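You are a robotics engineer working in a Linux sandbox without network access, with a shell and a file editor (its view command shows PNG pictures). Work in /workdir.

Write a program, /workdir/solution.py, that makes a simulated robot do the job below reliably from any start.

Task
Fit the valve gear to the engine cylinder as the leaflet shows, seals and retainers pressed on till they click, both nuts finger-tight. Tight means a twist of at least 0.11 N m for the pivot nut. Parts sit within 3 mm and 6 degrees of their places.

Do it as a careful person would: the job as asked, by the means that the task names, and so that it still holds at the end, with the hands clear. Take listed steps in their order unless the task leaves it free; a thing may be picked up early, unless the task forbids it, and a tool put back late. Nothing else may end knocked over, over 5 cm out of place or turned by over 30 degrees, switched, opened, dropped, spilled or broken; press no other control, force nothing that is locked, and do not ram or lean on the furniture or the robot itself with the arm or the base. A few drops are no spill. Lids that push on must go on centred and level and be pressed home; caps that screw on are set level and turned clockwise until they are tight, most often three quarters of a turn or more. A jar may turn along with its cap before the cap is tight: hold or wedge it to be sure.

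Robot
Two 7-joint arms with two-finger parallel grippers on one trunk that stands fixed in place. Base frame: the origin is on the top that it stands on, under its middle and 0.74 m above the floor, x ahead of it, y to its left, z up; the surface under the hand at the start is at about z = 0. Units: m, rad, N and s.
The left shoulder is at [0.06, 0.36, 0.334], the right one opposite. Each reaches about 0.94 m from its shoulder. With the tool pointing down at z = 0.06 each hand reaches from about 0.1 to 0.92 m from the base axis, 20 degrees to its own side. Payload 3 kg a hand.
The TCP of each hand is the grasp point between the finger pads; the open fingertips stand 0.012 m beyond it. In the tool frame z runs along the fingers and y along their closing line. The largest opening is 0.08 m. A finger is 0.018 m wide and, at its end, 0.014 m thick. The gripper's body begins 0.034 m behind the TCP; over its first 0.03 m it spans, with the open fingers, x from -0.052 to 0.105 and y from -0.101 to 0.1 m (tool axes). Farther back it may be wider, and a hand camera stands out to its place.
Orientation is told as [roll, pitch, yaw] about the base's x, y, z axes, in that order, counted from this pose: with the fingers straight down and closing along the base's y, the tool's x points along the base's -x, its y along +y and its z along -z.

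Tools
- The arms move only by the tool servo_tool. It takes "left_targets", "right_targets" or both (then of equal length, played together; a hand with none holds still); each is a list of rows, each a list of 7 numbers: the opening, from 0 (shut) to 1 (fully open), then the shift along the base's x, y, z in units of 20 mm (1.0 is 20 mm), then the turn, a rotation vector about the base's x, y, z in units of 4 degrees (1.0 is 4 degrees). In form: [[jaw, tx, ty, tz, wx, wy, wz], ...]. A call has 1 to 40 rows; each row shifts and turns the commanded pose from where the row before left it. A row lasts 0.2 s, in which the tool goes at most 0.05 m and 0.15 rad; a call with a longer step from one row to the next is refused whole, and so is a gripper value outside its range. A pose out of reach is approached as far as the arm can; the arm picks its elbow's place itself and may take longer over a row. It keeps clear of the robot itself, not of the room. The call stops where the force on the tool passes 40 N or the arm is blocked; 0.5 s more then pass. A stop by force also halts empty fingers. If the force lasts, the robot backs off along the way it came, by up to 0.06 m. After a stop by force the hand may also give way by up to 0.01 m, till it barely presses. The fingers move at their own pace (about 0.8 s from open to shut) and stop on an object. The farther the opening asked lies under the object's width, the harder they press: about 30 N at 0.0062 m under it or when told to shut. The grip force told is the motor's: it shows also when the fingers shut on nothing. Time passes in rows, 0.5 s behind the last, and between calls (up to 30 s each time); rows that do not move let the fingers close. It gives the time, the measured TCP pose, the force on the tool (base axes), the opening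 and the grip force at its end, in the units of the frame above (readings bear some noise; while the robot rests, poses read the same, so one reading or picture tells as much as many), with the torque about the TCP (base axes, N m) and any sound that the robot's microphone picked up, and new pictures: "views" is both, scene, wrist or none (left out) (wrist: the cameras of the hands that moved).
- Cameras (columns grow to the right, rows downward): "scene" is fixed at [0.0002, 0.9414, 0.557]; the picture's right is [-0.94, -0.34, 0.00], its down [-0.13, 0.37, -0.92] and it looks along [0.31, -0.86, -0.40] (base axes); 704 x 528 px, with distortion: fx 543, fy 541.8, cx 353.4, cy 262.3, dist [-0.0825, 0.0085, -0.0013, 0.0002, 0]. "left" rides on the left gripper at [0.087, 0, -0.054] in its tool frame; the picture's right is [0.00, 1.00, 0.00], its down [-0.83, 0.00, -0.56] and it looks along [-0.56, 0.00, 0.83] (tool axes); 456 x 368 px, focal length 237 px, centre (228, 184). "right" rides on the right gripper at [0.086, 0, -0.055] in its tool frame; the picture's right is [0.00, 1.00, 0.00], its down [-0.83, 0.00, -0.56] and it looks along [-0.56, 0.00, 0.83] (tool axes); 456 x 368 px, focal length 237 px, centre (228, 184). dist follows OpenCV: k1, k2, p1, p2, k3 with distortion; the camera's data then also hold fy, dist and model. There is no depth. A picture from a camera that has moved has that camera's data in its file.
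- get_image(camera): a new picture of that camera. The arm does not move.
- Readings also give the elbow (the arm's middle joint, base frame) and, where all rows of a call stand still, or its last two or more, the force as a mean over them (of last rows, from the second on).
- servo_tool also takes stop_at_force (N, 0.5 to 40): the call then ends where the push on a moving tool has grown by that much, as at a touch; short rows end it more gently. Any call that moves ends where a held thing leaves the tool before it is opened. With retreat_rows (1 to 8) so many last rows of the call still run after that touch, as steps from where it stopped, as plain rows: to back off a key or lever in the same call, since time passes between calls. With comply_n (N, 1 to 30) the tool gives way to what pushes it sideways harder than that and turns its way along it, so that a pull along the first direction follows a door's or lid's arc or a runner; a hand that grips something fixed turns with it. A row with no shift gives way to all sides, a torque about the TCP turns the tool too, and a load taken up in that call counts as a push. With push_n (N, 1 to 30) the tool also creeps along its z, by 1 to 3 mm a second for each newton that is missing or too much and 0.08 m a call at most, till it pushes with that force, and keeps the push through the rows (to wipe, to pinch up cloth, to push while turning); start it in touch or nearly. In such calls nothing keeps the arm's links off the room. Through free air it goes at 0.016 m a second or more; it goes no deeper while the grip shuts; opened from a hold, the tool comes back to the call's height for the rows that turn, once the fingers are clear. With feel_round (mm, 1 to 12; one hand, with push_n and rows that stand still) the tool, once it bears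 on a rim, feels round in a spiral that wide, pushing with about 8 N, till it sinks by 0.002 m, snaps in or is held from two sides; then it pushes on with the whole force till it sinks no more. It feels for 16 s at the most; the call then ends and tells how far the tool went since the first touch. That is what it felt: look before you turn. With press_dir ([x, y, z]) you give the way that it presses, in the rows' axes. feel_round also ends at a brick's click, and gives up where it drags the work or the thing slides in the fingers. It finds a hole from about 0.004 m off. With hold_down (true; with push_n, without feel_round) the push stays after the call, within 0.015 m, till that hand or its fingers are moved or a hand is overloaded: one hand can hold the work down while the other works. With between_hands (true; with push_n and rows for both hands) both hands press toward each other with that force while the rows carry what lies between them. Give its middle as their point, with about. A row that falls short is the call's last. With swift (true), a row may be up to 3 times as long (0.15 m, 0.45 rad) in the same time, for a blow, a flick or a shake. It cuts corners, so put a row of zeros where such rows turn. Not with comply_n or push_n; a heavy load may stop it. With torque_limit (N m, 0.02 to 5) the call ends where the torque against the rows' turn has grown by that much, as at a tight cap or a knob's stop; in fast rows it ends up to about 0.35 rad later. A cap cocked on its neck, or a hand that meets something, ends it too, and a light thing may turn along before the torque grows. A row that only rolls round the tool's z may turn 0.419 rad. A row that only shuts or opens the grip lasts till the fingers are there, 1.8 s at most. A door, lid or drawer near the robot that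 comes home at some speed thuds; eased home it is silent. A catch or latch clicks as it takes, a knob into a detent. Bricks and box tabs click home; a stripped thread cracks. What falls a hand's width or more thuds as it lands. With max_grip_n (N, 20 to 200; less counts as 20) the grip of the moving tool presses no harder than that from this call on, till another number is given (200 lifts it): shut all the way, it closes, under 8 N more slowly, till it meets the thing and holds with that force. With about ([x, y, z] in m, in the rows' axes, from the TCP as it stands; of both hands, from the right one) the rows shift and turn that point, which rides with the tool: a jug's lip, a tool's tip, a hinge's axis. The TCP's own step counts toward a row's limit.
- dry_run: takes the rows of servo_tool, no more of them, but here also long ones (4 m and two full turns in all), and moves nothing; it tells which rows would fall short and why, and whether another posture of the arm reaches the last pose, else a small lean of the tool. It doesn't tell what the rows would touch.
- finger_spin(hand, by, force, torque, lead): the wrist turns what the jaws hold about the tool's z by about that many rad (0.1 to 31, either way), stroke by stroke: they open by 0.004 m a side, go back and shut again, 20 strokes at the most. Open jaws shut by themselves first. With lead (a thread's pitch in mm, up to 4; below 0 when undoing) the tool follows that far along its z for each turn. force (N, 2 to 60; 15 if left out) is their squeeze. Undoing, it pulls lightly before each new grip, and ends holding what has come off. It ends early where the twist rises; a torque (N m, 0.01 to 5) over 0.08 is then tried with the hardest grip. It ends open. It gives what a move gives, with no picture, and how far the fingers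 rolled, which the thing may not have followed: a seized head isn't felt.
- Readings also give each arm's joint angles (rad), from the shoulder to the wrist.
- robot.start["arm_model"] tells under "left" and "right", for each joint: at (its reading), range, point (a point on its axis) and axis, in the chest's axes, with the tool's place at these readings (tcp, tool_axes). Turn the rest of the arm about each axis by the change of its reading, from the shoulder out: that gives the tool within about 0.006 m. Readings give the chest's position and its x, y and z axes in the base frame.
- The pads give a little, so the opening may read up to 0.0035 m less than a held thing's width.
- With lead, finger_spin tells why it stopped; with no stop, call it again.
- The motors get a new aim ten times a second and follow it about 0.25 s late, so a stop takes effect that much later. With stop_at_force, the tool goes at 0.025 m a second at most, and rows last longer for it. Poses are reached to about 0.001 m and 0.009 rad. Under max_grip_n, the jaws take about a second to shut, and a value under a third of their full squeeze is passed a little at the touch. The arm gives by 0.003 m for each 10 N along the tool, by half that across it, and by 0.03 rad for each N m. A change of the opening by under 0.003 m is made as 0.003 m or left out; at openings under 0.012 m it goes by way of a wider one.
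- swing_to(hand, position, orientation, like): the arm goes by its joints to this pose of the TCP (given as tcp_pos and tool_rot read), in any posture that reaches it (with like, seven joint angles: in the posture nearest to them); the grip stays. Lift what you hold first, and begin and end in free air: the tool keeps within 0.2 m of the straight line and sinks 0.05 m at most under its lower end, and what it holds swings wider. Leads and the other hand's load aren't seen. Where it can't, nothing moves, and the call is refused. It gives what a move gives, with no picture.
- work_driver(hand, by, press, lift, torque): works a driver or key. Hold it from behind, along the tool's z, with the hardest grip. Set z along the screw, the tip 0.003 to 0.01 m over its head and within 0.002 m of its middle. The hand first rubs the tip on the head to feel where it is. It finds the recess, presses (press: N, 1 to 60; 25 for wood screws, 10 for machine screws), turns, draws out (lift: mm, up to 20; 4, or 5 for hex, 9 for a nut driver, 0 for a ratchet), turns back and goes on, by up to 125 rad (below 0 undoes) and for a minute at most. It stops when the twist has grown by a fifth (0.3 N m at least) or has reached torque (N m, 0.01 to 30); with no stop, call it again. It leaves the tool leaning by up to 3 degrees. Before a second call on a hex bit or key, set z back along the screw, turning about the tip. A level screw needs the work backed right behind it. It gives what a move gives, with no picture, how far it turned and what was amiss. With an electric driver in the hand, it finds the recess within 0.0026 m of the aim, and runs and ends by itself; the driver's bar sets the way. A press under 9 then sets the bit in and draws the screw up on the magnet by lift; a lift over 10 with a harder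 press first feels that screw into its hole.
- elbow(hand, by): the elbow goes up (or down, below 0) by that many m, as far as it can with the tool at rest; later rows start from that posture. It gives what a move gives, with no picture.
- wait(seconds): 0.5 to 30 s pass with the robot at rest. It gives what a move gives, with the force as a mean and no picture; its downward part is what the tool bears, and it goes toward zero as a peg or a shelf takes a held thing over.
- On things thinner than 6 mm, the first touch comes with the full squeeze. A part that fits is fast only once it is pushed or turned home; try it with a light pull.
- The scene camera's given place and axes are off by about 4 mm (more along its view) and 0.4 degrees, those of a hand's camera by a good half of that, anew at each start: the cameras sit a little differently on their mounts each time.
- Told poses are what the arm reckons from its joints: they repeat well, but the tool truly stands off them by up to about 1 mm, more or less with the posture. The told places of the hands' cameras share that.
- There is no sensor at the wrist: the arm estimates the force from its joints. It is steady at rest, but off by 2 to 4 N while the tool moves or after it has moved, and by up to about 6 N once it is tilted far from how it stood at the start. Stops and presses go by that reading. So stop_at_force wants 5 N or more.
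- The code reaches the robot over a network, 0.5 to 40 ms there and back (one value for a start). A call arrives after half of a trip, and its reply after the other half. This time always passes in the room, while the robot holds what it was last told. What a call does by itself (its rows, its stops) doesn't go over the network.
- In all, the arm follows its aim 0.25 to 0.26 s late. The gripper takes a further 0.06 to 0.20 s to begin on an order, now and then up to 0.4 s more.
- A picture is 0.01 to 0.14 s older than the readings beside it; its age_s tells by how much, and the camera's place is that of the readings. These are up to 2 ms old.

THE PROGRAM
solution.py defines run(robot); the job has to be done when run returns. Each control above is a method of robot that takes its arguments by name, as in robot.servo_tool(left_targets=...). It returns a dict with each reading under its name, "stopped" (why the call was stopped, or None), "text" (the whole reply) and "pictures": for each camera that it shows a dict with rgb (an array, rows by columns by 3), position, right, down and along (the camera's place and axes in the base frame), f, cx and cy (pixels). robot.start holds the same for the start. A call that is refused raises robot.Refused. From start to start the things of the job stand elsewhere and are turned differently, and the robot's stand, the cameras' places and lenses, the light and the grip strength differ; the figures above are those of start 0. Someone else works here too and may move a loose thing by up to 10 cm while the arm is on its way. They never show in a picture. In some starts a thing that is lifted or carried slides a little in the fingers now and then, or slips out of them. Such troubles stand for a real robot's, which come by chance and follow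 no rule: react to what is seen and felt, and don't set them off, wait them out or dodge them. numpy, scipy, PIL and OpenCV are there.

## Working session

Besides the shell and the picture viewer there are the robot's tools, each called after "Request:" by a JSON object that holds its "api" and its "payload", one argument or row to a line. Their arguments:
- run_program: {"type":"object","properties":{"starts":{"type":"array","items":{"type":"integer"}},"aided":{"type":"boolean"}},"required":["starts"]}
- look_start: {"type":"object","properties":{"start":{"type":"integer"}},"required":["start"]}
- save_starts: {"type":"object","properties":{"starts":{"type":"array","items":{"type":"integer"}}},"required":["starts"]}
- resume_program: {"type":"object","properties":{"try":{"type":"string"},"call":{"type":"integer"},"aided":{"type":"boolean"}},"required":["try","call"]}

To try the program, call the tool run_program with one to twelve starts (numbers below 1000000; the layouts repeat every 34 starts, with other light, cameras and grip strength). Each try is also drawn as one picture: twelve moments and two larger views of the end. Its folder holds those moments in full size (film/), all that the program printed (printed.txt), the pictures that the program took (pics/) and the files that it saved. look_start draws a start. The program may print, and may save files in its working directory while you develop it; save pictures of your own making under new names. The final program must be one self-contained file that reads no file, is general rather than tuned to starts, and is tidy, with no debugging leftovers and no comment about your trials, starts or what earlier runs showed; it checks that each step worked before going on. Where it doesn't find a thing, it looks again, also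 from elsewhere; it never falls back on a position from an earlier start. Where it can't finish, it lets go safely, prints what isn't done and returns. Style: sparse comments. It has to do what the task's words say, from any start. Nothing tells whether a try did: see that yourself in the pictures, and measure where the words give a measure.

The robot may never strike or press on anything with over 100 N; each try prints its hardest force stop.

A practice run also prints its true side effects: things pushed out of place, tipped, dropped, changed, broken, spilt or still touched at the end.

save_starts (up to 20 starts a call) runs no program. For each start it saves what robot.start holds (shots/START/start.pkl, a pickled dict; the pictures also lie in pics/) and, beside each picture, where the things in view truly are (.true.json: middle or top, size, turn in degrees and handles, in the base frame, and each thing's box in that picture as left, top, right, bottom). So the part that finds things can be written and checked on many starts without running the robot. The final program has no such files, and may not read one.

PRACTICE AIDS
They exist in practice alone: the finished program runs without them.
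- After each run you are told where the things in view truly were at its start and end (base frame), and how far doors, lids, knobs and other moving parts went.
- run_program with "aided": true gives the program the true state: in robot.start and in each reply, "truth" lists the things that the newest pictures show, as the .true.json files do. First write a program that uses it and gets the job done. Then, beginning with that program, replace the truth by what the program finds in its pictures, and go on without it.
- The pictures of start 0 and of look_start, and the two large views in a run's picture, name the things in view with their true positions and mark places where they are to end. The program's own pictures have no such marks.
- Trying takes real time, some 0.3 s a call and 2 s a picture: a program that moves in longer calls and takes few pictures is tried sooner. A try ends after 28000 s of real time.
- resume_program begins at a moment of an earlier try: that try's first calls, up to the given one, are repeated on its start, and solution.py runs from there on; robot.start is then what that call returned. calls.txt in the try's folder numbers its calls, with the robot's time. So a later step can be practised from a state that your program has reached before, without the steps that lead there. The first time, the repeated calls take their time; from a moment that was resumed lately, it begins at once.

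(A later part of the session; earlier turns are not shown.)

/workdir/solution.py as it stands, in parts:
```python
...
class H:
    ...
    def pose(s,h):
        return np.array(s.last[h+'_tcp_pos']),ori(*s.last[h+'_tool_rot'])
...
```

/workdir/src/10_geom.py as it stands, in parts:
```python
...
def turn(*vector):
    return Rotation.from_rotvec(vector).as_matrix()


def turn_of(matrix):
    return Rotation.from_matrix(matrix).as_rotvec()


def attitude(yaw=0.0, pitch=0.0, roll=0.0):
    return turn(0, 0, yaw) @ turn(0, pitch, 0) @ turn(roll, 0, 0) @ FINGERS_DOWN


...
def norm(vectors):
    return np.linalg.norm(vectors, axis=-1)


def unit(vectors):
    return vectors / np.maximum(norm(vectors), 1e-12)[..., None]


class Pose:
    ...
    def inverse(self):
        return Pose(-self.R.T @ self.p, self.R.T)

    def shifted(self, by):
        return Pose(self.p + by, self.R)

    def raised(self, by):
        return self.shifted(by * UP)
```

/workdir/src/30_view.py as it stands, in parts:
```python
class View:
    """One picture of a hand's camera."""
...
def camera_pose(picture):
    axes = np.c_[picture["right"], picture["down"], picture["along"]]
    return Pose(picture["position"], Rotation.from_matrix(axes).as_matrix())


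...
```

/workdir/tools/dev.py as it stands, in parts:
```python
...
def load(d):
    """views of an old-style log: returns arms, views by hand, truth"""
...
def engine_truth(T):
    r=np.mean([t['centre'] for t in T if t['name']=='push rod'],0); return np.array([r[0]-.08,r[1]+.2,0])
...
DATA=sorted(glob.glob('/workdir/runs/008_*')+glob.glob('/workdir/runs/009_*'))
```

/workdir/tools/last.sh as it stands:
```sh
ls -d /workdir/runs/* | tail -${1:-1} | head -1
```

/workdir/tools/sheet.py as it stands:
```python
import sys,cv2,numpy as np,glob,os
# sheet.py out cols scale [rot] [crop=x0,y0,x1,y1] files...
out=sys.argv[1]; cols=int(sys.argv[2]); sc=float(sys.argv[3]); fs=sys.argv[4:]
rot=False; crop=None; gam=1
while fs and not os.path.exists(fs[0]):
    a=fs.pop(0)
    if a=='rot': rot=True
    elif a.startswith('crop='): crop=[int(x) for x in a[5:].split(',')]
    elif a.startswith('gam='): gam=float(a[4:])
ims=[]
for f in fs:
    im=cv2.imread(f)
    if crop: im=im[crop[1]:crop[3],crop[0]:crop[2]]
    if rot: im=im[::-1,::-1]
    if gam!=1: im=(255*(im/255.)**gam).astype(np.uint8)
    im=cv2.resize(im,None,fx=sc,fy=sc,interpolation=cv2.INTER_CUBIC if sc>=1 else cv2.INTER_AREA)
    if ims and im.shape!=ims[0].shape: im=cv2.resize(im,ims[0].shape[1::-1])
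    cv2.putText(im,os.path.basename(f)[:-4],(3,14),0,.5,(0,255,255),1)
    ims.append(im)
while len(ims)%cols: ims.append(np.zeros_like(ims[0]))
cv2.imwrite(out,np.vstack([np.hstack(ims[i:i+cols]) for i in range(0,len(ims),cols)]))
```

View /workdir/v/a.png

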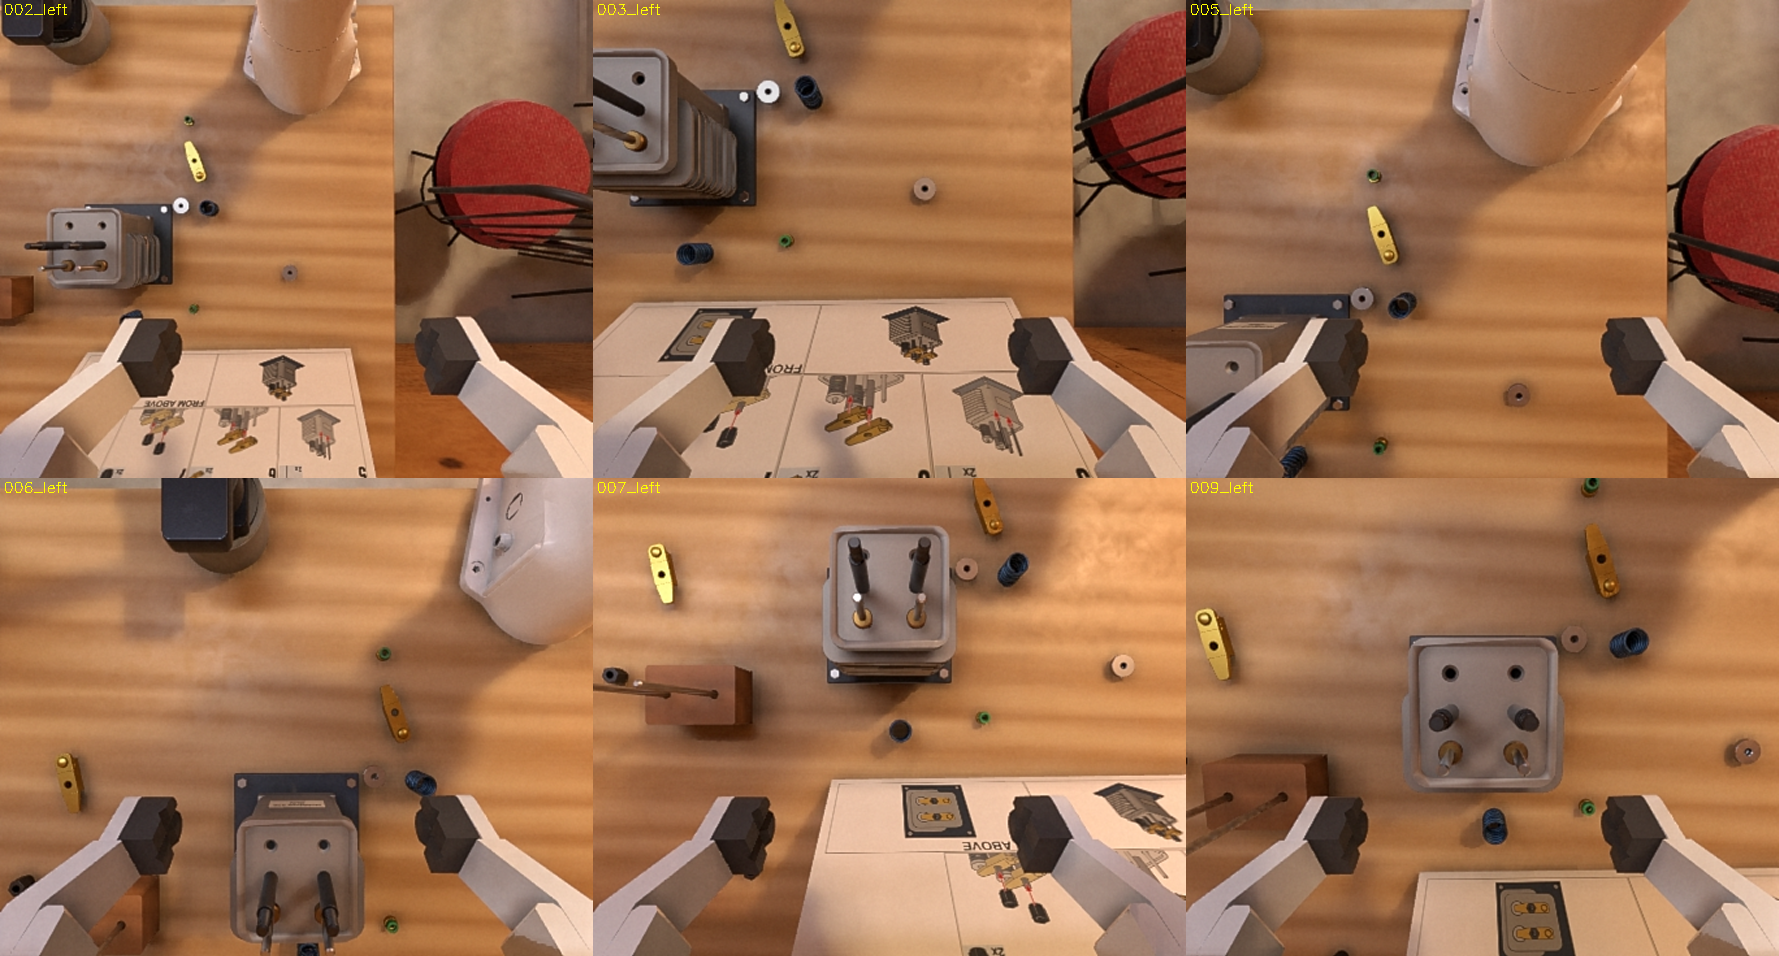

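```bash
cd /workdir && python3 - <<'E'
import pickle
L=pickle.load(open('runs/007_start0/log.pkl','rb'))
for i,(n,k,o) in enumerate(L):
    if o.get('pictures'): print(i,n,o.get('left_tcp_pos'),o.get('left_grip_width'))
E
ls runs/007_start0/pics/*.png | tr '\n' ' '
```

```text
10 servo_tool [0.4433, 0.1853, 0.2595] 0.0134
19 get_image None None
22 servo_tool [0.3659, 0.101, 0.1249] 0.0135
24 servo_tool [0.3641, 0.1007, 0.2014] 0.0195
36 servo_tool [0.2816, 0.2128, 0.2604] 0.0
41 get_image None None
42 servo_tool [0.3649, 0.1007, 0.1624] 0.0
44 servo_tool [0.3646, 0.101, 0.2] 0.029
52 servo_tool [0.3867, 0.3395, 0.2595] 0.024
61 get_image None None
64 servo_tool [0.3642, 0.1007, 0.1551] 0.024
66 servo_tool [0.3637, 0.1013, 0.2011] 0.03
78 servo_tool [0.4195, -0.0956, 0.2606] 0.0048
85 get_image None None
86 servo_tool [0.315, 0.1002, 0.2299] 0.0051
88 servo_tool [0.3144, 0.1021, 0.1994] 0.0111
100 servo_tool [0.284, -0.1687, 0.2602] 0.0174
109 get_image None None
110 servo_tool [0.3397, 0.101, 0.1691] 0.0174
112 servo_tool [0.3391, 0.1006, 0.2001] 0.0234
runs/007_start0/pics/000_left.png runs/007_start0/pics/000_right.png runs/007_start0/pics/000_scene.png runs/007_start0/pics/013_left.png runs/007_start0/pics/024_left.png runs/007_start0/pics/028_left.png runs/007_start0/pics/030_left.png runs/007_start0/pics/044_left.png runs/007_start0/pics/051_left.png runs/007_start0/pics/052_left.png runs/007_start0/pics/054_left.png runs/007_start0/pics/064_left.png runs/007_start0/pics/075_left.png runs/007_start0/pics/078_left.png runs/007_start0/pics/081_left.png runs/007_start0/pics/095_left.png runs/007_start0/pics/103_left.png runs/007_start0/pics/104_left.png runs/007_start0/pics/107_left.png runs/007_start0/pics/121_left.png runs/007_start0/pics/131_left.png runs/007_start0/pics/132_left.png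 runs/007_start0/pics/135_left.png 
```

```bash
cd /workdir && P=runs/007_start0/pics; python3 tools/sheet.py v/a.png 4 2.6 rot crop=148,200,308,368 gam=0.8 $P/013_left.png $P/024_left.png $P/028_left.png $P/030_left.png $P/064_left.png $P/075_left.png $P/078_left.png $P/095_left.png $P/121_left.png $P/131_left.png $P/132_left.png $P/135_left.png
```

```text
(no output)
```

View /workdir/v/a.png

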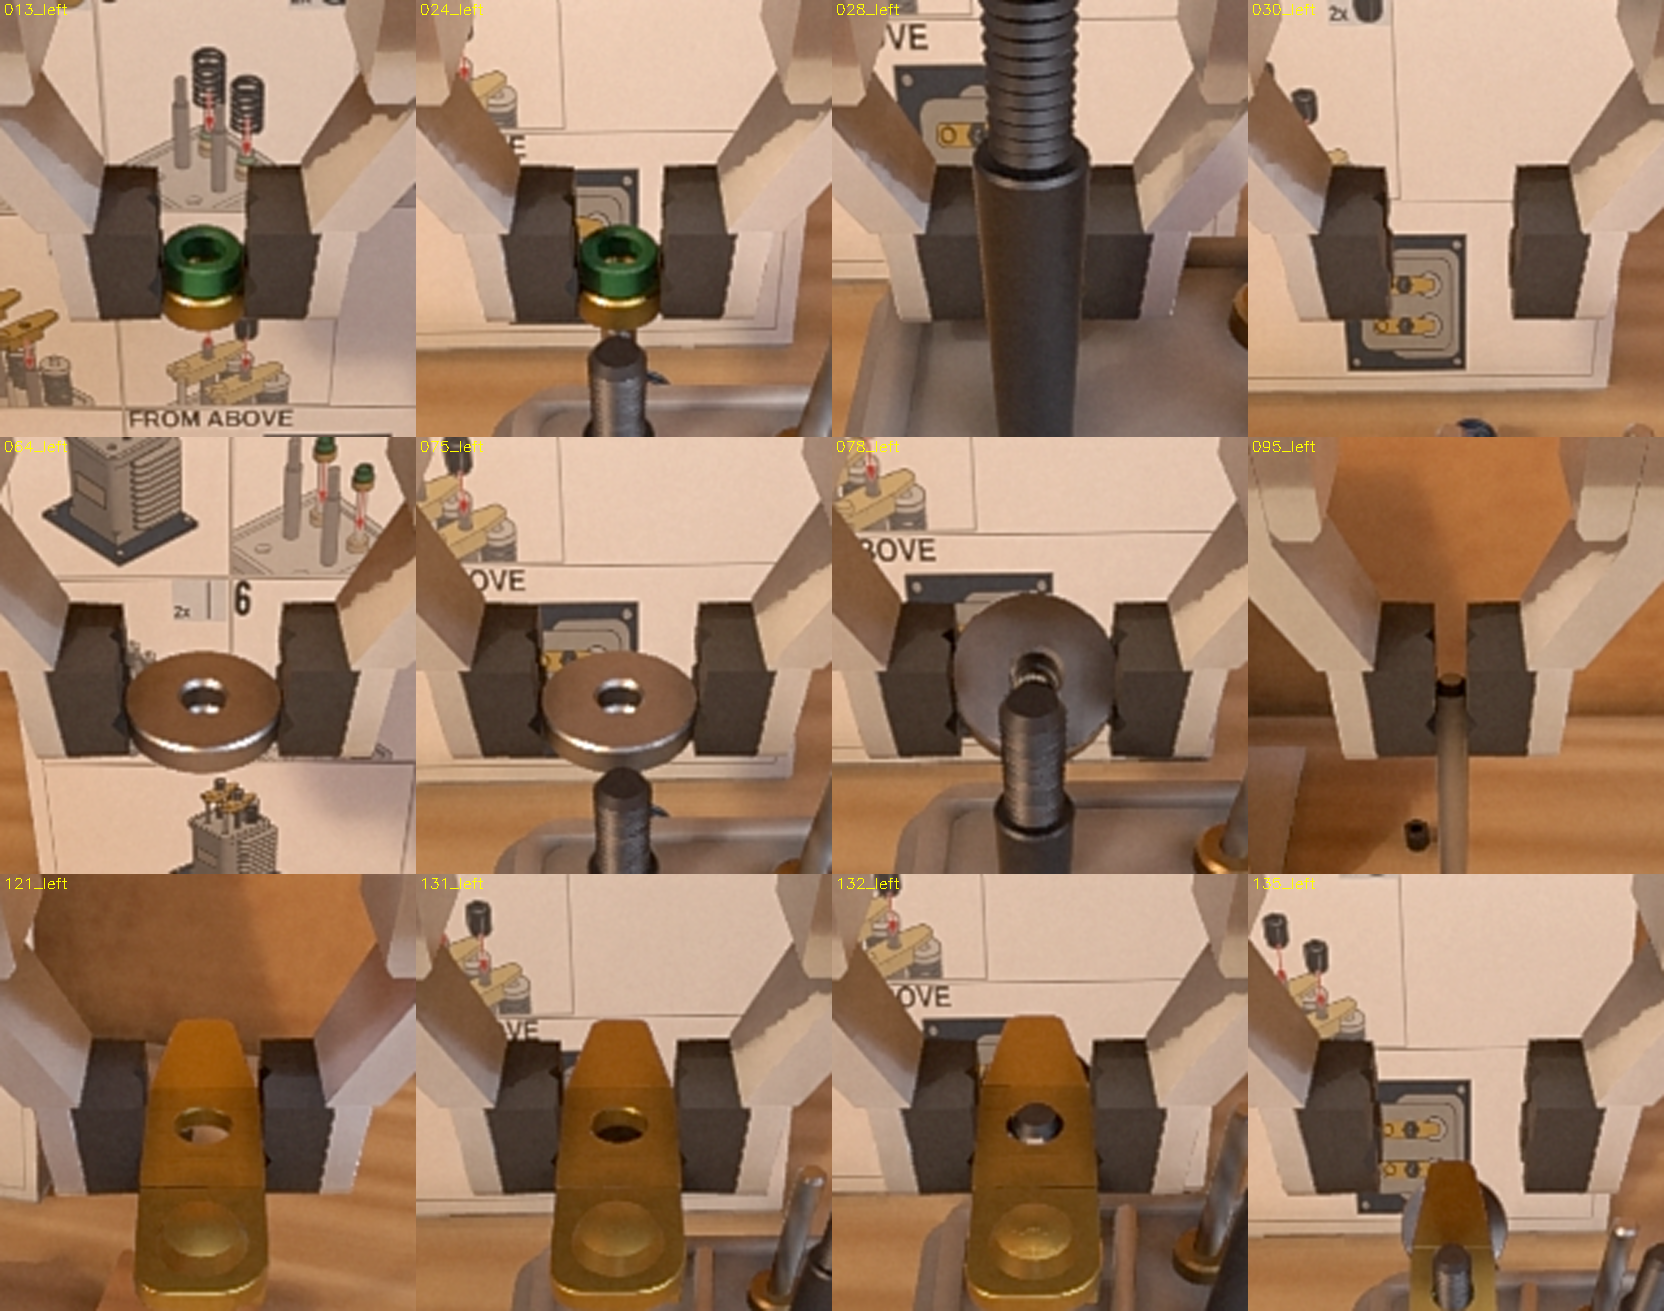

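```bash
cd /workdir && cat > src/40_arm.py <<'E'


class Arm:
    def __init__(self, robot, name):
        self.robot, self.name, self.jaw = robot, name, WIDEST
        self.read(robot.start)
        self.aim = self.pose
        self.mount = self.pose.inverse() @ camera_pose(robot.start["pictures"][name])
        self.fix = Pose()

    def read(self, reply):
        roll, pitch, yaw = reply[self.name + "_tool_rot"]
        self.pose = Pose(reply[self.name + "_tcp_pos"], attitude(yaw, pitch, roll))
        self.opening = reply[self.name + "_grip_width"]
        self.joints = np.array(reply[self.name + "_joint angles"])
        self.force = np.array(reply[self.name + "_force"])
        self.text, self.stopped = reply.get("text", ""), reply.get("stopped")

    def rows(self, poses):
        return [[self.jaw / WIDEST, *((after.p - before.p) / 0.02).tolist(),
                 *(turn_of(after.R @ before.R.T) / np.radians(4)).tolist()]
                for before, after in zip([self.aim, *poses], poses)]

    def play(self, poses, **options):
        """Takes one row to each of the poses; tells whether the arm went through them all."""
        for first in range(0, len(poses), 40):
            batch = poses[first:first + 40]
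            self.read(self.robot.servo_tool(**{self.name + "_targets": self.rows(batch)}, **options))
            strayed = self.stopped or "push_n" in options or norm(self.pose.p - batch[-1].p) > 0.01
            self.aim = self.pose if strayed else batch[-1]
            if self.stopped:
                return False
        return True

    def move(self, *targets, step=0.04, **options):
        poses = [self.aim]
        for target in targets:
            poses += between(poses[-1], target, step)
        return self.play(poses[1:], **options)

    def grip(self, width, **options):
        self.jaw = float(np.clip(width, 0, WIDEST))
        return self.play([self.aim], **options)

    def look(self):
        return View(self.robot.get_image(camera=self.name)["pictures"][self.name], self)
E
cat >> src/10_geom.py <<'E'
def between(start, end, step=0.04, swing=0.12):
    shift, twist = end.p - start.p, turn_of(end.R @ start.R.T)
    count = int(max(1, np.ceil(norm(shift) / step), np.ceil(norm(twist) / swing)))
    return [Pose(start.p + share * shift, turn(*share * twist) @ start.R)
            for share in np.arange(1, count + 1) / count]


E
sed -i 's/^FINGERS_DOWN = .*/&\nWIDEST = 0.08/' src/10_geom.py
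cat > tools/rec.py <<'E'


import pickle
class Recorder:
    def __init__(s, robot):
        s._r = robot; s.start = robot.start; s.Refused = robot.Refused; s.log = []; s.truth = robot.start.get('truth')
    def __getattr__(s, name):
        def call(**k):
            o = getattr(s._r, name)(**k); s.log.append((name, k, o))
            if o.get('truth'): s.truth = o['truth']
            return o
        return call
    def save(s): pickle.dump((s.start, s.log), open('rec.pkl', 'wb'))
np.set_printoptions(precision=2, suppress=True, linewidth=170)
_f = open('log.txt', 'w')
def say(*a): print(*a, file=_f, flush=True)
def extra(arm): return [l for l in arm.text.split('\n') if not l.startswith(('t:','left_','right_','chest','left joints','right joints','stopped: None'))]
E
cat > /tmp/body.py <<'E'
def run(robot):
    robot=Recorder(robot); L=Arm(robot,'left'); R=Arm(robot,'right')
    R.move(Pose([.40,-.3,.38],attitude()))
    rng=np.random.default_rng(0)
    def err(T): return np.r_[(L.pose.p-T.p)*1000,turn_of(L.pose.R@T.R.T)*1000]
    for k in range(4):
        T=Pose([.34+rng.uniform(-.03,.03),.08+rng.uniform(-.03,.3),.25],attitude())
        L.move(T.raised(.05),T); say('plain',err(T))
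        for amp,dec,n in((.003,.8,14),(.002,.85,14),(.004,.7,10)):
            L.move(T.shifted(rng.normal(0,.01,3)),T)
            P=[T.shifted(amp*dec**i*np.array([np.cos(i*np.pi/2),np.sin(i*np.pi/2),0])) for i in range(n)]
            L.play(P+[T,T]); say(' spiral',amp,err(T))
        A=T
        for i in range(4):
            L.move(A.shifted([0,.008,.015]),A.raised(.006)); L.move(A,step=.002); say(' learn',err(T)); A=A.shifted((T.p-L.pose.p)*[1,1,0])
        for i in range(3):
            A=L.aim.raised(-.004); L.move(A,step=.002); say('  on down',err(T))
        L.move(T.raised(.05),T)
        for i in range(5):
            L.move(L.aim.shifted((T.p-L.pose.p)*[.6,.6,0]).raised(-.001)); say(' creep',err(T))
        robot.wait(seconds=3); L.play([L.aim]); say(' wait',err(T))
    robot.save()
E
cat src/*.py tools/rec.py /tmp/body.py > solution.py; python3 -c "import ast;ast.parse(open('solution.py').read())"
```

```text
(no output)
```

Request:
{"api": "run_program", "payload": {
  "starts": [0],
  "aided": true
}}

```text
start 0: the program ran to its end; ended at 149 s after 105 calls; force stops 0; side effects: none; picture: runs/010_start0/film.png
truly, at the start (base frame, m): valve spring middle [0.284, 0.213, 0.017], turned -29.0 degrees; push rod middle [0.42, -0.096, 0.071], turned -90.0 degrees; rocker arm middle [0.209, 0.189, 0.007], turned 110.0 degrees; valve spring middle [0.458, 0.091, 0.017], turned 137.0 degrees; push rod middle [0.42, -0.144, 0.071], turned -90.0 degrees; rocker arm middle [0.285, -0.171, 0.007], turned -77.0 degrees; spring retainer middle [0.387, 0.339, 0.005], turned 29.0 degrees; pivot nut middle [0.397, -0.223, 0.008], turned 70.0 degrees; valve stem seal middle [0.444, 0.185, 0.006], turned 10.0 degrees; spring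 retainer middle [0.279, 0.166, 0.005], turned 3.0 degrees; pivot nut middle [0.61, -0.07, 0.008], turned 98.0 degrees; leaflet middle [0.607, 0.227, 0.133], turned -89.0 degrees
truly, at the end (base frame, m): valve spring middle [0.284, 0.213, 0.017], turned -29.0 degrees; push rod middle [0.42, -0.096, 0.071], turned -90.0 degrees; rocker arm middle [0.209, 0.189, 0.007], turned 110.0 degrees; valve spring middle [0.458, 0.091, 0.017], turned 137.0 degrees; push rod middle [0.42, -0.144, 0.071], turned -90.0 degrees; rocker arm middle [0.285, -0.171, 0.007], turned -77.0 degrees; spring retainer middle [0.387, 0.339, 0.005], turned 29.0 degrees; pivot nut middle [0.397, -0.223, 0.008], turned 70.0 degrees; valve stem seal middle [0.444, 0.185, 0.006], turned 10.0 degrees; spring retainer middle [0.279, 0.166, 0.005], turned 3.0 degrees; pivot nut middle [0.61, -0.07, 0.008], turned 98.0 degrees; leaflet middle [0.607, 0.227, 0.133], turned -89.0 degrees; input shaft middle [0.425, -0.375, 0.052], turned -90.0 degrees; dowel pin middle [0.372, -0.375, 0.023], turned -90.0 degrees; idler shaft middle [0.425, -0.435, 0.033], turned -90.0 degrees; dowel pin middle [0.372, -0.43, 0.023], turned -90.0 degrees
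```

```bash
cd /workdir && cat $(tools/last.sh)/log.txt
```

```text
plain [-0.52 -0.03  0.4   0.    0.    0.  ]
 spiral 0.003 [ 0.48  0.37 -0.1   0.    0.    0.  ]
 spiral 0.002 [-0.02  0.27  0.1   0.    0.    0.  ]
 spiral 0.004 [-0.22  0.57  0.1   0.    0.    0.  ]
 learn [0.08 0.27 0.7  0.   0.   0.  ]
 learn [-0.22 -0.13  0.2   0.    0.    0.  ]
 learn [-0.32  0.17 -0.2   0.    0.    0.  ]
 learn [ 0.08 -0.03  0.5   0.    0.    0.  ]
  on down [ 0.28 -0.13 -3.6   0.    0.    0.  ]
  on down [ 0.08  0.07 -7.7   0.    0.    0.  ]
  on down [  0.28  -0.33 -11.7    0.     0.     0.  ]
 creep [-0.52  0.07 -0.1   0.    0.    0.  ]
 creep [-0.32  0.17 -1.3   0.    0.    0.  ]
 creep [ 0.28  0.17 -2.3   0.    0.    0.  ]
 creep [-0.62 -0.03 -3.4   0.    0.    0.  ]
 creep [ 0.38  0.27 -4.2   0.    0.    0.  ]
 wait [ 0.38  0.27 -4.2   0.    0.    0.  ]
plain [ 0.34  0.76  0.2   2.   -0.   -3.  ]
 spiral 0.003 [-0.26 -0.24  0.7   0.    0.    0.  ]
 spiral 0.002 [0.04 0.56 0.8  0.   0.   0.  ]
 spiral 0.004 [-0.36  0.46  0.6   0.    0.    0.  ]
 learn [-0.06  0.56  1.3   0.    0.    0.  ]
 learn [ 0.44 -0.44  0.8   0.    0.    0.  ]
 learn [-0.26  0.36  1.    0.    0.    0.  ]
 learn [ 0.04 -0.44  0.6   0.    0.    0.  ]
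  on down [ 0.04 -0.34 -3.1   0.    0.    0.  ]
  on down [ 0.14 -0.24 -7.    0.   -2.    0.  ]
  on down [ -0.06  -0.14 -10.9    0.     0.    -2.  ]
 creep [ 0.34 -0.34  0.3   0.    0.    0.  ]
 creep [ 0.24 -0.54 -0.7   0.    0.    0.  ]
 creep [ 0.04  0.56 -1.9   0.    0.    0.  ]
 creep [ 0.04  0.56 -3.    0.    0.    0.  ]
 creep [ 0.24 -0.54 -4.    0.    0.    0.  ]
 wait [ 0.24 -0.44 -4.    0.    0.    0.  ]
plain [-0.04  0.03  0.6   0.    2.    0.  ]
 spiral 0.003 [-0.24  0.23  0.4   0.    0.    0.  ]
 spiral 0.002 [ 0.26 -0.07  0.5   0.    0.    0.  ]
 spiral 0.004 [-0.14  0.53  1.    0.    0.    0.  ]
 learn [0.16 0.23 1.   0.   0.   0.  ]
 learn [-0.14  0.13  1.    0.    0.    0.  ]
 learn [ 0.36 -0.17  1.3   0.    0.    0.  ]
 learn [-0.14  0.13  1.3   0.    0.    0.  ]
  on down [-0.04  0.13 -2.8   0.    0.    0.  ]
  on down [ 0.06  0.23 -6.6   0.    0.    0.  ]
  on down [  0.06   0.13 -10.4    0.     0.     0.  ]
 creep [-0.24  0.23  0.5   0.    0.    0.  ]
 creep [-0.14  0.43 -0.5   0.    0.    0.  ]
 creep [ 0.26 -0.67 -1.6   0.    0.    0.  ]
 creep [-0.14  0.43 -2.8   0.    0.    0.  ]
 creep [-0.04  0.03 -3.7   0.    0.    0.  ]
 wait [ 0.06  0.03 -3.6   0.    0.    0.  ]
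plain [0.21 0.43 1.8  0.   0.   0.  ]
 spiral 0.003 [0.71 0.63 0.8  0.   0.   0.  ]
 spiral 0.002 [0.11 0.63 1.2  0.   0.   0.  ]
 spiral 0.004 [-0.29  0.83  0.9   0.    0.    0.  ]
 learn [-0.09 -0.07  1.8   0.    0.    0.  ]
 learn [0.21 0.03 1.4  0.   0.   0.  ]
 learn [0.11 0.13 1.4  0.   0.   0.  ]
 learn [-0.69  0.33  1.6   0.    0.    0.  ]
  on down [-0.29  0.43 -2.2   0.    0.    0.  ]
  on down [-0.59  0.53 -6.1   0.    0.    0.  ]
  on down [ -0.59   0.13 -10.5    0.     0.     0.  ]
 creep [ 0.11 -0.17  0.9   0.    0.    0.  ]
 creep [ 0.01 -0.07  0.    0.    0.    0.  ]
 creep [ 0.11 -0.37 -1.3   0.    0.    0.  ]
 creep [-0.09 -0.07 -2.4   0.    0.    0.  ]
 creep [ 0.01 -0.27 -3.3   0.    0.    0.  ]
 wait [ 0.01 -0.27 -3.2   0.    0.    0.  ]
```

```bash
cd /workdir && cat > /tmp/body.py <<'E'
def aim_camera(arm, eye, target, yaw_down=None):
    along=unit(np.array(target)-eye); down=-UP if yaw_down is None else np.array(yaw_down,float)
    right=unit(np.cross(down,along)); down=np.cross(along,right)
    return Pose(eye,np.c_[right,down,along])@arm.mount.inverse()
def run(robot):
    robot=Recorder(robot); L=Arm(robot,'left'); R=Arm(robot,'right')
    T=robot.start['truth']
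    def find(n,xy): return min((t for t in T if t['name']==n),key=lambda t:norm(np.array(t['centre'][:2])-xy))
    R.move(Pose([.40,-.3,.38],attitude()))
    S=np.array([.36,.0,.36])
    for n,xy,z,yaw in(('valve stem seal',(.444,.185),.014,0),('spring retainer',(.387,.339),.014,0),('valve spring',(.284,.213),.026,0),('rocker arm',(.209,.189),.015,np.radians(20)),('pivot nut',(.397,-.223),.016,np.radians(10)),('push rod',(.42,-.096),.13,np.radians(-30))):
        c=np.array(find(n,xy)['centre']); G=Pose([*c[:2],z],attitude(yaw))
        if xy[1]<0: R.move(Pose([.32,-.55,.38],attitude()))
        L.jaw=.05
        L.move(L.aim.raised(.32-L.aim.p[2]),G.raised(.32-z)); L.look()
        L.move(G.raised(.09)); L.look(); L.move(G.raised(.04)); L.look(); L.move(G,step=.01); L.look()
        L.grip(0); L.look(); say(n,L.opening,L.pose.p*1000,extra(L))
        L.move(G.raised(.36-z)); L.look()
        L.move(Pose(S,attitude(np.pi/2)))
        L.look()
        if n=='rocker arm': L.move(Pose(S,attitude(0.2)))
        for pitch in (0,-.5):
            L.move(Pose(S,turn(pitch,0,0)@L.aim.R))
            W=aim_camera(R,S+[0,-.14,-.02],S+[0,0,-.005],[-1,0,0] if False else None)
            W=aim_camera(R,S+[0,-.13,-.015],S+[0,0,-.015],UP)
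            R.move(W.shifted([0,-.08,0]),W); R.look(); say(R.pose.p-W.p,R.stopped)
        R.move(W.shifted([0,-.08,0]),Pose([.32,-.45,.38],attitude()))
        L.move(Pose(S,attitude()))
        if n=='push rod': break
        L.move(G.raised(.32-z),G.raised(.02)); L.move(G.raised(.0005),step=.005); L.grip(.05); L.move(G.raised(.05))
    robot.save()
E
cat src/*.py tools/rec.py /tmp/body.py > solution.py; python3 -c "import ast;ast.parse(open('solution.py').read())"
```

```text
(no output)
```

Request:
{"api": "run_program", "payload": {
  "starts": [0],
  "aided": true
}}

```text
start 0: the program crashed; ended at 141 s after 105 calls; force stops 8, the hardest at 76 N; side effects: none; picture: runs/011_start0/film.png
truly, at the start (base frame, m): valve spring middle [0.284, 0.213, 0.017], turned -29.0 degrees; push rod middle [0.42, -0.096, 0.071], turned -90.0 degrees; rocker arm middle [0.209, 0.189, 0.007], turned 110.0 degrees; valve spring middle [0.458, 0.091, 0.017], turned 137.0 degrees; push rod middle [0.42, -0.144, 0.071], turned -90.0 degrees; rocker arm middle [0.285, -0.171, 0.007], turned -77.0 degrees; spring retainer middle [0.387, 0.339, 0.005], turned 29.0 degrees; pivot nut middle [0.397, -0.223, 0.008], turned 70.0 degrees; valve stem seal middle [0.444, 0.185, 0.006], turned 10.0 degrees; spring retainer middle [0.279, 0.166, 0.005], turned 3.0 degrees; pivot nut middle [0.61, -0.07, 0.008], turned 98.0 degrees; leaflet middle [0.607, 0.227, 0.133], turned -89.0 degrees
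truly, at the end (base frame, m): valve spring middle [0.284, 0.213, 0.017], turned -29.0 degrees; push rod middle [0.42, -0.096, 0.071], turned -90.0 degrees; rocker arm middle [0.209, 0.189, 0.007], turned 110.0 degrees; valve spring middle [0.458, 0.091, 0.017], turned 137.0 degrees; push rod middle [0.42, -0.144, 0.071], turned -90.0 degrees; rocker arm middle [0.285, -0.171, 0.007], turned -77.0 degrees; valve stem seal middle [0.142, 0.178, 0.006], turned 137.0 degrees; spring retainer middle [0.387, 0.343, 0.005], turned 29.0 degrees; pivot nut middle [0.397, -0.223, 0.008], turned 70.0 degrees; valve stem seal middle [0.444, 0.186, 0.006], turned 11.0 degrees; spring retainer middle [0.279, 0.166, 0.005], turned 3.0 degrees; pivot nut middle [0.61, -0.07, 0.008], turned 98.0 degrees; output gear middle [0.425, -0.493, 0.05], turned -90.0 degrees; dowel pin middle [0.372, -0.43, 0.023], turned -90.0 degrees; idler shaft middle [0.425, -0.435, 0.033], turned -90.0 degrees; input shaft middle [0.425, -0.375, 0.052], turned -90.0 degrees
Traceback (most recent call last):
  File "solution.py", line 398, in run
    L.move(G.raised(.32-z),G.raised(.02)); L.move(G.raised(.0005),step=.005); L.grip(.05); L.move(G.raised(.05))
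                                           ~~~~~~^^^^^^^^^^^^^^^^^^^^^^^^^^^
  File "solution.py", line 344, in move
    return self.play(poses[1:], **options)
           ~~~~~~~~~^^^^^^^^^^^^^^^^^^^^^^
  File "solution.py", line 333, in play
    self.read(self.robot.servo_tool(**{self.name + "_targets": self.rows(batch)}, **options))
              ~~~~~~~~~~~~~~~~~~~~~^^^^^^^^^^^^^^^^^^^^^^^^^^^^^^^^^^^^^^^^^^^^^^^^^^^^^^^^^
  File "solution.py", line 360, in call
    o = getattr(s._r, name)(**k); s.log.append((name, k, o))
Refused: row 1 steps farther than a row can; nothing moved
```

```bash
cd /workdir && cat $(tools/last.sh)/log.txt; python3 tools/sheet.py v/a.png 4 1 $(ls $(tools/last.sh)/pics/*right.png | tail -n +2)
```

```text
valve stem seal 0.0135 [443.9 184.7  14.4] []
[-0.   -0.04 -0.  ] stopped in row 17 (right hand): the force on the tool passed its limit at 40 N (the readings are from after the stop) (hand on the other arm); the commanded pose is now the measured one
[ 0.   -0.01  0.  ] None
spring retainer 0.0241 [387.2 339.9  13.1] ['stops so far: 1, the hardest at 40 N']
[ 0.   -0.04 -0.  ] stopped in row 17 (right hand): the force on the tool passed its limit at 40 N (the readings are from after the stop) (hand on the other arm); the commanded pose is now the measured one
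[ 0. -0.  0.] None
valve spring 0.0 [284.4 215.7  72.1] ['stops so far: 4, the hardest at 40 N']
[ 0.01 -0.03  0.  ] stopped in row 17 (left hand): the force on the tool passed its limit at 57 N (the readings are from after the stop) (hand on the other arm); the commanded pose is now the measured one
[-0. -0. -0.] None
rocker arm 0.0 [210.5 186.4 226.1] ['stops so far: 7, the hardest at 76 N']
[ 0.   -0.05 -0.  ] stopped in row 17 (right hand): the force on the tool passed its limit at 40 N (the readings are from after the stop) (hand on the other arm); the commanded pose is now the measured one
[ 0.   -0.01  0.  ] None
```

View /workdir/v/a.png

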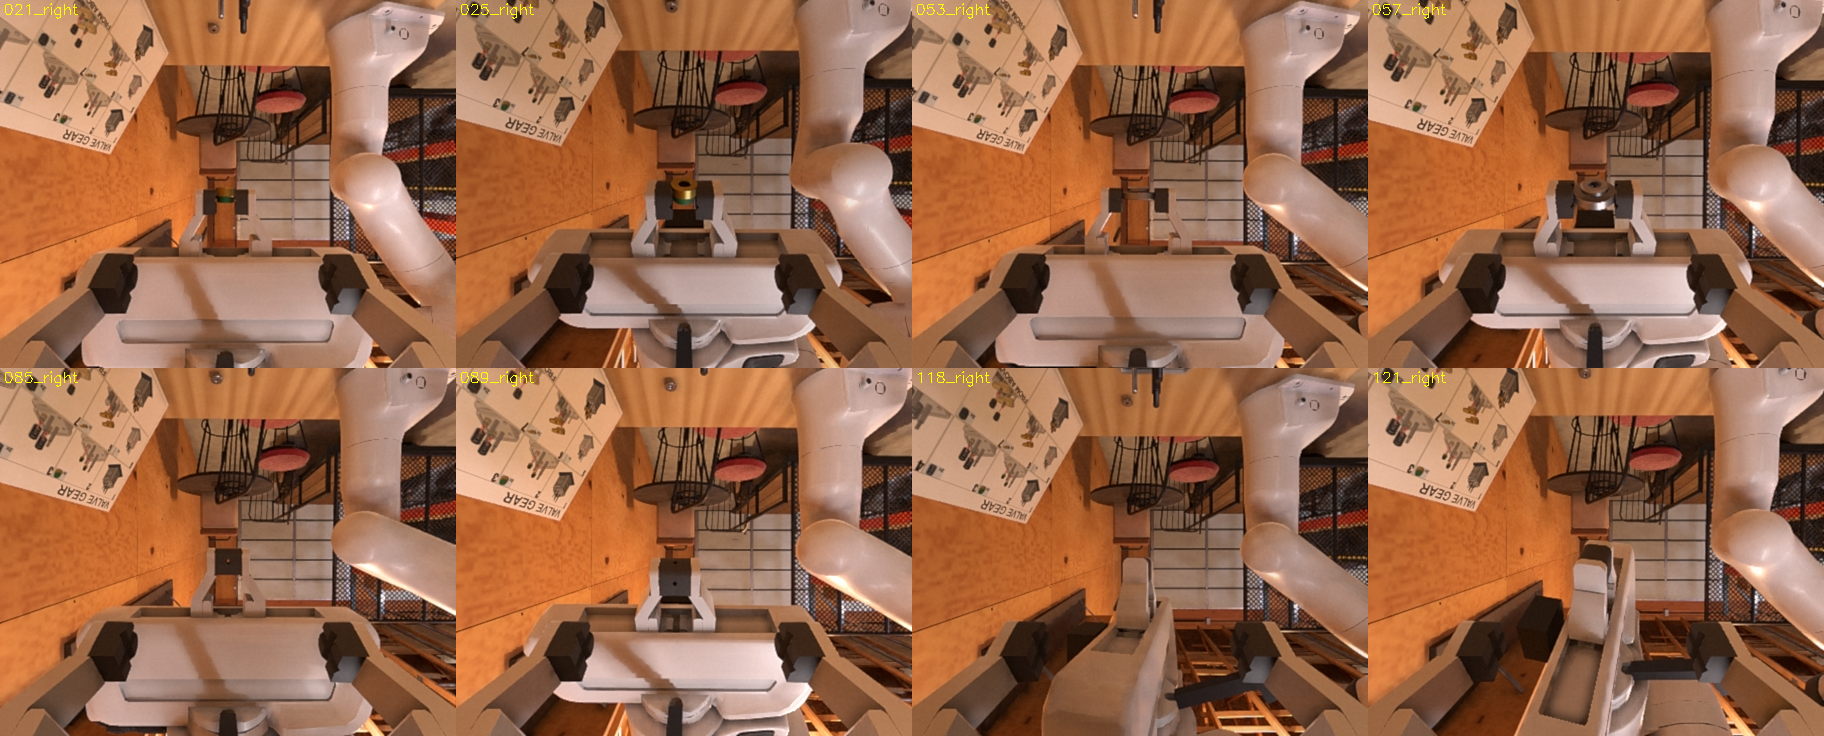

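```bash
cd /workdir && tail -12 $(tools/last.sh)/calls.txt | cut -c1-420; python3 tools/sheet.py v/a.png 4 4 rot crop=178,160,278,240 gam=.7 $(ls $(tools/last.sh)/pics/*right.png | tail -n +2 | head -4)
```

```text
93 121.4 s get_image
94 124.3 s servo_tool
95 125.0 s servo_tool
96 129.0 s servo_tool
97 129.0 s get_image
98 130.6 s servo_tool
99 131.7 s servo_tool
100 131.7 s get_image
101 135.6 s servo_tool
102 137.2 s servo_tool
103 139.7 s servo_tool
104 140.7 s servo_tool
```

View /workdir/v/a.png

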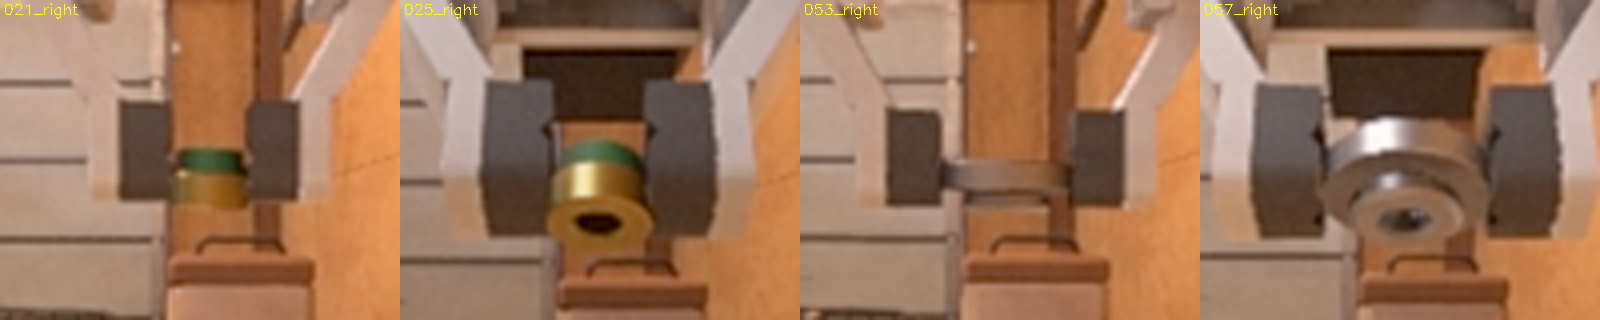

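```bash
cd /workdir && cat > solution.py <<'E'
def run(robot):
    print(robot.start['text'][-1100:])
    for rows in ([[1,0,0,.25,0,0,0]],[[1,0,0,0,0,0,0]],[[1,0,0,1,0,0,0]]):
        try: o=robot.servo_tool(left_targets=rows); print(o['left_tcp_pos'],o['stopped'])
        except robot.Refused as e: print('refused',e)
E
```

```text
(no output)
```

Request:
{"api": "resume_program", "payload": {
  "try": "011_start0",
  "call": 104
}}

```text
start 0: the program ran to its end; ended at 143 s after 3 calls; force stops 8, the hardest at 76 N; side effects: none; picture: runs/012_start0/film.png
truly, at the start (base frame, m): valve spring middle [0.284, 0.213, 0.017], turned -29.0 degrees; push rod middle [0.42, -0.096, 0.071], turned -90.0 degrees; rocker arm middle [0.209, 0.189, 0.007], turned 110.0 degrees; valve spring middle [0.458, 0.091, 0.017], turned 137.0 degrees; push rod middle [0.42, -0.144, 0.071], turned -90.0 degrees; rocker arm middle [0.285, -0.171, 0.007], turned -77.0 degrees; spring retainer middle [0.387, 0.339, 0.005], turned 29.0 degrees; pivot nut middle [0.397, -0.223, 0.008], turned 70.0 degrees; valve stem seal middle [0.444, 0.185, 0.006], turned 10.0 degrees; spring retainer middle [0.279, 0.166, 0.005], turned 3.0 degrees; pivot nut middle [0.61, -0.07, 0.008], turned 98.0 degrees; leaflet middle [0.607, 0.227, 0.133], turned -89.0 degrees
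truly, at the end (base frame, m): valve spring middle [0.284, 0.213, 0.017], turned -29.0 degrees; push rod middle [0.42, -0.096, 0.071], turned -90.0 degrees; rocker arm middle [0.209, 0.189, 0.007], turned 110.0 degrees; valve spring middle [0.458, 0.091, 0.017], turned 137.0 degrees; push rod middle [0.42, -0.144, 0.071], turned -90.0 degrees; rocker arm middle [0.285, -0.171, 0.007], turned -77.0 degrees; spring retainer middle [0.387, 0.343, 0.005], turned 29.0 degrees; pivot nut middle [0.397, -0.223, 0.008], turned 70.0 degrees; valve stem seal middle [0.444, 0.186, 0.006], turned 11.0 degrees; spring retainer middle [0.279, 0.166, 0.005], turned 3.0 degrees; pivot nut middle [0.61, -0.07, 0.008], turned 98.0 degrees; output gear middle [0.425, -0.493, 0.05], turned -90.0 degrees; dowel pin middle [0.372, -0.43, 0.023], turned -90.0 degrees; idler shaft middle [0.425, -0.435, 0.033], turned -90.0 degrees; input shaft middle [0.425, -0.375, 0.052], turned -90.0 degrees; dowel pin middle [0.372, -0.375, 0.023], turned -90.0 degrees
t: 140.7
left_tcp_pos: [0.2107, 0.1883, 0.2299]
left_tool_rot: [0.007, 0.002, 0.358]
left_force: [0.4, -1.8, -0.2]
left_wrist_torque: [0.01, 0.0, -0.14]
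left_grip_width: 0.0
left_gripper_force: 22.2
left_joint angles: [-0.12, -1.721, 1.086, 3.035, 1.096, 1.773, 0.332]
left_elbow: [-0.2471, 0.249, 0.325]
left hand out of reach, approached as far as the arm can: row 2 (row 2: joint 2, 4 at its end (1 is at the shoulder); short by 0.006 m and 0.0 rad)
right_tcp_pos: [0.3196, -0.4494, 0.3808]
right_tool_rot: [0.001, -0.002, 0.0]
right_force: [0.2, 2.0, -0.4]
right_wrist_torque: [-0.23, 0.01, 0.0]
right_grip_width: 0.08
right_gripper_force: 0.0
right_joint angles: [0.003, -0.974, -0.258, 2.714, -0.215, 1.389, -0.105]
right_elbow: [-0.1561, -0.382, 0.5782]
left joints allow a turn about the tool's z of: [3.84, -1.745]
chest position: [0.0002, -0.0, 0.334]
chest axes: [[1.0, 0.0, 0.0], [0.0, 1.0, 0.0], [0.0, 0.0, 1.0]]
stops so far: 8, the hardest at 76 N
[0.2113, 0.1881, 0.2355] None
[0.2112, 0.188, 0.2355] None
[0.211, 0.1882, 0.2559] None
```

```bash
cd /workdir && python3 - <<'E'
import pickle,numpy as np,glob
np.set_printoptions(precision=3,suppress=True,linewidth=170)
s=pickle.load(open('shots/0/start.pkl','rb')); m=s['arm_model']
print(m.keys(), type(m['left']))
for h in('left',):
    print(m[h] if not isinstance(m[h],dict) else {k:np.array(v) if k!='joints' else v for k,v in m[h].items()})
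for n in range(34):
    s=pickle.load(open(f'shots/{n}/start.pkl','rb')); print(n,s['left_tcp_pos'],s['right_tcp_pos'],s['left_tool_rot'],s['chest position']) if n%5==0 else None
exec(open('tools/dev.py').read())
for d in DATA:
    arms,V,T=load(d); E=engine_truth(T)
    print(d[-8:],E,[(t['name'][:8],int(t['centre'][0]*1000),int((t['centre'][1]-E[1])*1000),int(t['size'][2]*1000)) for t in T if t['name'] not in("valve stem seal","valve spring","spring retainer","push rod","rocker arm","pivot nut","leaflet") and t['centre'][1]-E[1]>-.52])
E
```

```text
dict_keys(['left', 'right']) <class 'dict'>
{'at': array([-0.294, -0.418, -0.023,  2.328, -0.01 ,  1.231, -0.311]), 'range': array([[-2.862,  2.862],
       [-1.728,  1.728],
       [-2.862,  2.862],
       [ 0.105,  3.037],
       [-2.862,  2.862],
       [-0.576,  3.124],
       [-3.648,  2.077]]), 'point': array([[ 0.06 ,  0.36 ,  0.   ],
       [ 0.06 ,  0.36 ,  0.   ],
       [-0.063,  0.323,  0.289],
       [ 0.009,  0.346,  0.322],
       [ 0.379,  0.467,  0.272],
       [ 0.379,  0.467,  0.272],
       [ 0.463,  0.493,  0.165]]), 'axis': array([[ 0.   ,  0.   , -1.   ],
       [-0.29 ,  0.957,  0.   ],
       [ 0.389,  0.118, -0.914],
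       [-0.309,  0.951, -0.009],
       [-0.898, -0.289,  0.333],
       [-0.306,  0.952, -0.   ],
       [-0.001,  0.   ,  1.   ]]), 'slides': array([False, False, False, False, False, False, False]), 'tcp': array([0.463, 0.493, 0.065]), 'tool_axes': array([[-1.   ,  0.   , -0.001],
       [ 0.   ,  1.   ,  0.   ],
       [ 0.001,  0.   , -1.   ]])}
0 [0.4633, 0.4935, 0.3993] [0.5588, 0.0268, 0.3481] [0.0, 0.0, 0.0] [0.0002, -0.0, 0.334]
5 [0.3118, 0.469, 0.3433] [0.5169, 0.0904, 0.4155] [0.0, 0.002, -0.004] [-0.0, -0.0, 0.3339]
10 [0.4393, 0.4333, 0.4113] [0.4855, -0.0014, 0.3704] [0.0, 0.0, 0.0] [0.0, -0.0, 0.334]
15 [0.3696, 0.4145, 0.4193] [0.6276, 0.0286, 0.3241] [0.002, 0.0, 0.0] [-0.0001, -0.0001, 0.3342]
20 [0.3628, 0.5445, 0.3588] [0.5945, 0.0152, 0.3142] [0.0, 0.0, 0.0] [0.0, 0.0, 0.334]
25 [0.3821, 0.507, 0.4234] [0.4828, 0.0472, 0.4063] [0.0, 0.0, 0.0] [-0.0, 0.0, 0.3339]
30 [0.4915, 0.4352, 0.3992] [0.5095, -0.084, 0.3792] [0.0, 0.0, 0.0] [0.0, 0.0, 0.3341]
8_start1 [0.34 0.08 0.  ] [('input sh', 425, -455, 91), ('dowel pi', 372, -455, 21), ('idler sh', 425, -515, 55), ('drive pu', 265, -430, 15), ('bronze b', 250, -494, 12), ('dowel pi', 372, -510, 21)]
8_start4 [0.34 0.38 0.  ] [('idler sh', 425, -515, 55), ('dowel pi', 372, -510, 21), ('input sh', 425, -455, 91), ('dowel pi', 372, -455, 21), ('drive pu', 265, -430, 15), ('bronze b', 250, -494, 12)]
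9_start0 [0.34 0.08 0.  ] [('input sh', 425, -455, 91), ('idler sh', 425, -515, 55), ('drive pu', 265, -430, 15), ('dowel pi', 372, -455, 21), ('dowel pi', 372, -510, 21), ('bronze b', 250, -494, 12)]
_start12 [0.34 0.13 0.  ] [('input sh', 425, -455, 91), ('idler sh', 425, -515, 55), ('dowel pi', 372, -455, 21), ('dowel pi', 372, -510, 21), ('drive pu', 265, -430, 15), ('bronze b', 250, -494, 12)]
_start16 [0.34 0.28 0.  ] [('idler sh', 425, -515, 55), ('input sh', 425, -455, 91), ('dowel pi', 372, -510, 21), ('dowel pi', 372, -455, 21), ('drive pu', 265, -430, 15), ('bronze b', 250, -494, 12)]
_start17 [0.29 0.08 0.  ] [('input sh', 375, -455, 91), ('idler sh', 375, -515, 55), ('dowel pi', 322, -455, 21), ('dowel pi', 322, -510, 21), ('drive pu', 215, -430, 15), ('bronze b', 200, -494, 12)]
_start18 [0.34 0.08 0.  ] [('input sh', 425, -455, 91), ('dowel pi', 372, -455, 21), ('idler sh', 425, -515, 55), ('dowel pi', 372, -510, 21), ('drive pu', 265, -430, 15), ('bronze b', 250, -494, 12)]
9_start2 [0.34 0.08 0.  ] [('input sh', 425, -455, 91), ('dowel pi', 372, -455, 21), ('idler sh', 425, -515, 55), ('dowel pi', 372, -510, 21), ('drive pu', 265, -430, 15), ('bronze b', 250, -494, 12)]
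_start25 [0.34 0.38 0.  ] [('idler sh', 425, -515, 55), ('dowel pi', 372, -510, 21), ('input sh', 425, -455, 91), ('dowel pi', 372, -455, 21), ('drive pu', 265, -430, 15), ('bronze b', 250, -494, 12)]
_start31 [0.34 0.08 0.  ] [('input sh', 425, -455, 91), ('dowel pi', 372, -455, 21), ('idler sh', 425, -515, 55), ('drive pu', 265, -430, 15), ('bronze b', 250, -494, 12), ('dowel pi', 372, -510, 21)]
9_start6 [0.34 0.08 0.  ] [('input sh', 425, -455, 91), ('dowel pi', 372, -455, 21), ('idler sh', 425, -515, 55), ('dowel pi', 372, -510, 21), ('drive pu', 265, -430, 15), ('bronze b', 250, -494, 12)]
9_start8 [0.34 0.13 0.  ] [('input sh', 425, -455, 91), ('idler sh', 425, -515, 55), ('dowel pi', 372, -455, 21), ('dowel pi', 372, -510, 21), ('drive pu', 265, -430, 15), ('bronze b', 250, -494, 12)]
```

```bash
cd /workdir && P=runs/011_start0/pics; ls $P/*left.png | wc -l; python3 tools/sheet.py v/a.png 6 1.6 rot crop=138,110,318,340 gam=.8 $(ls $P/*left.png | sed -n '3,6p;10,13p;17,20p;24,27p')
```

```text
29
```

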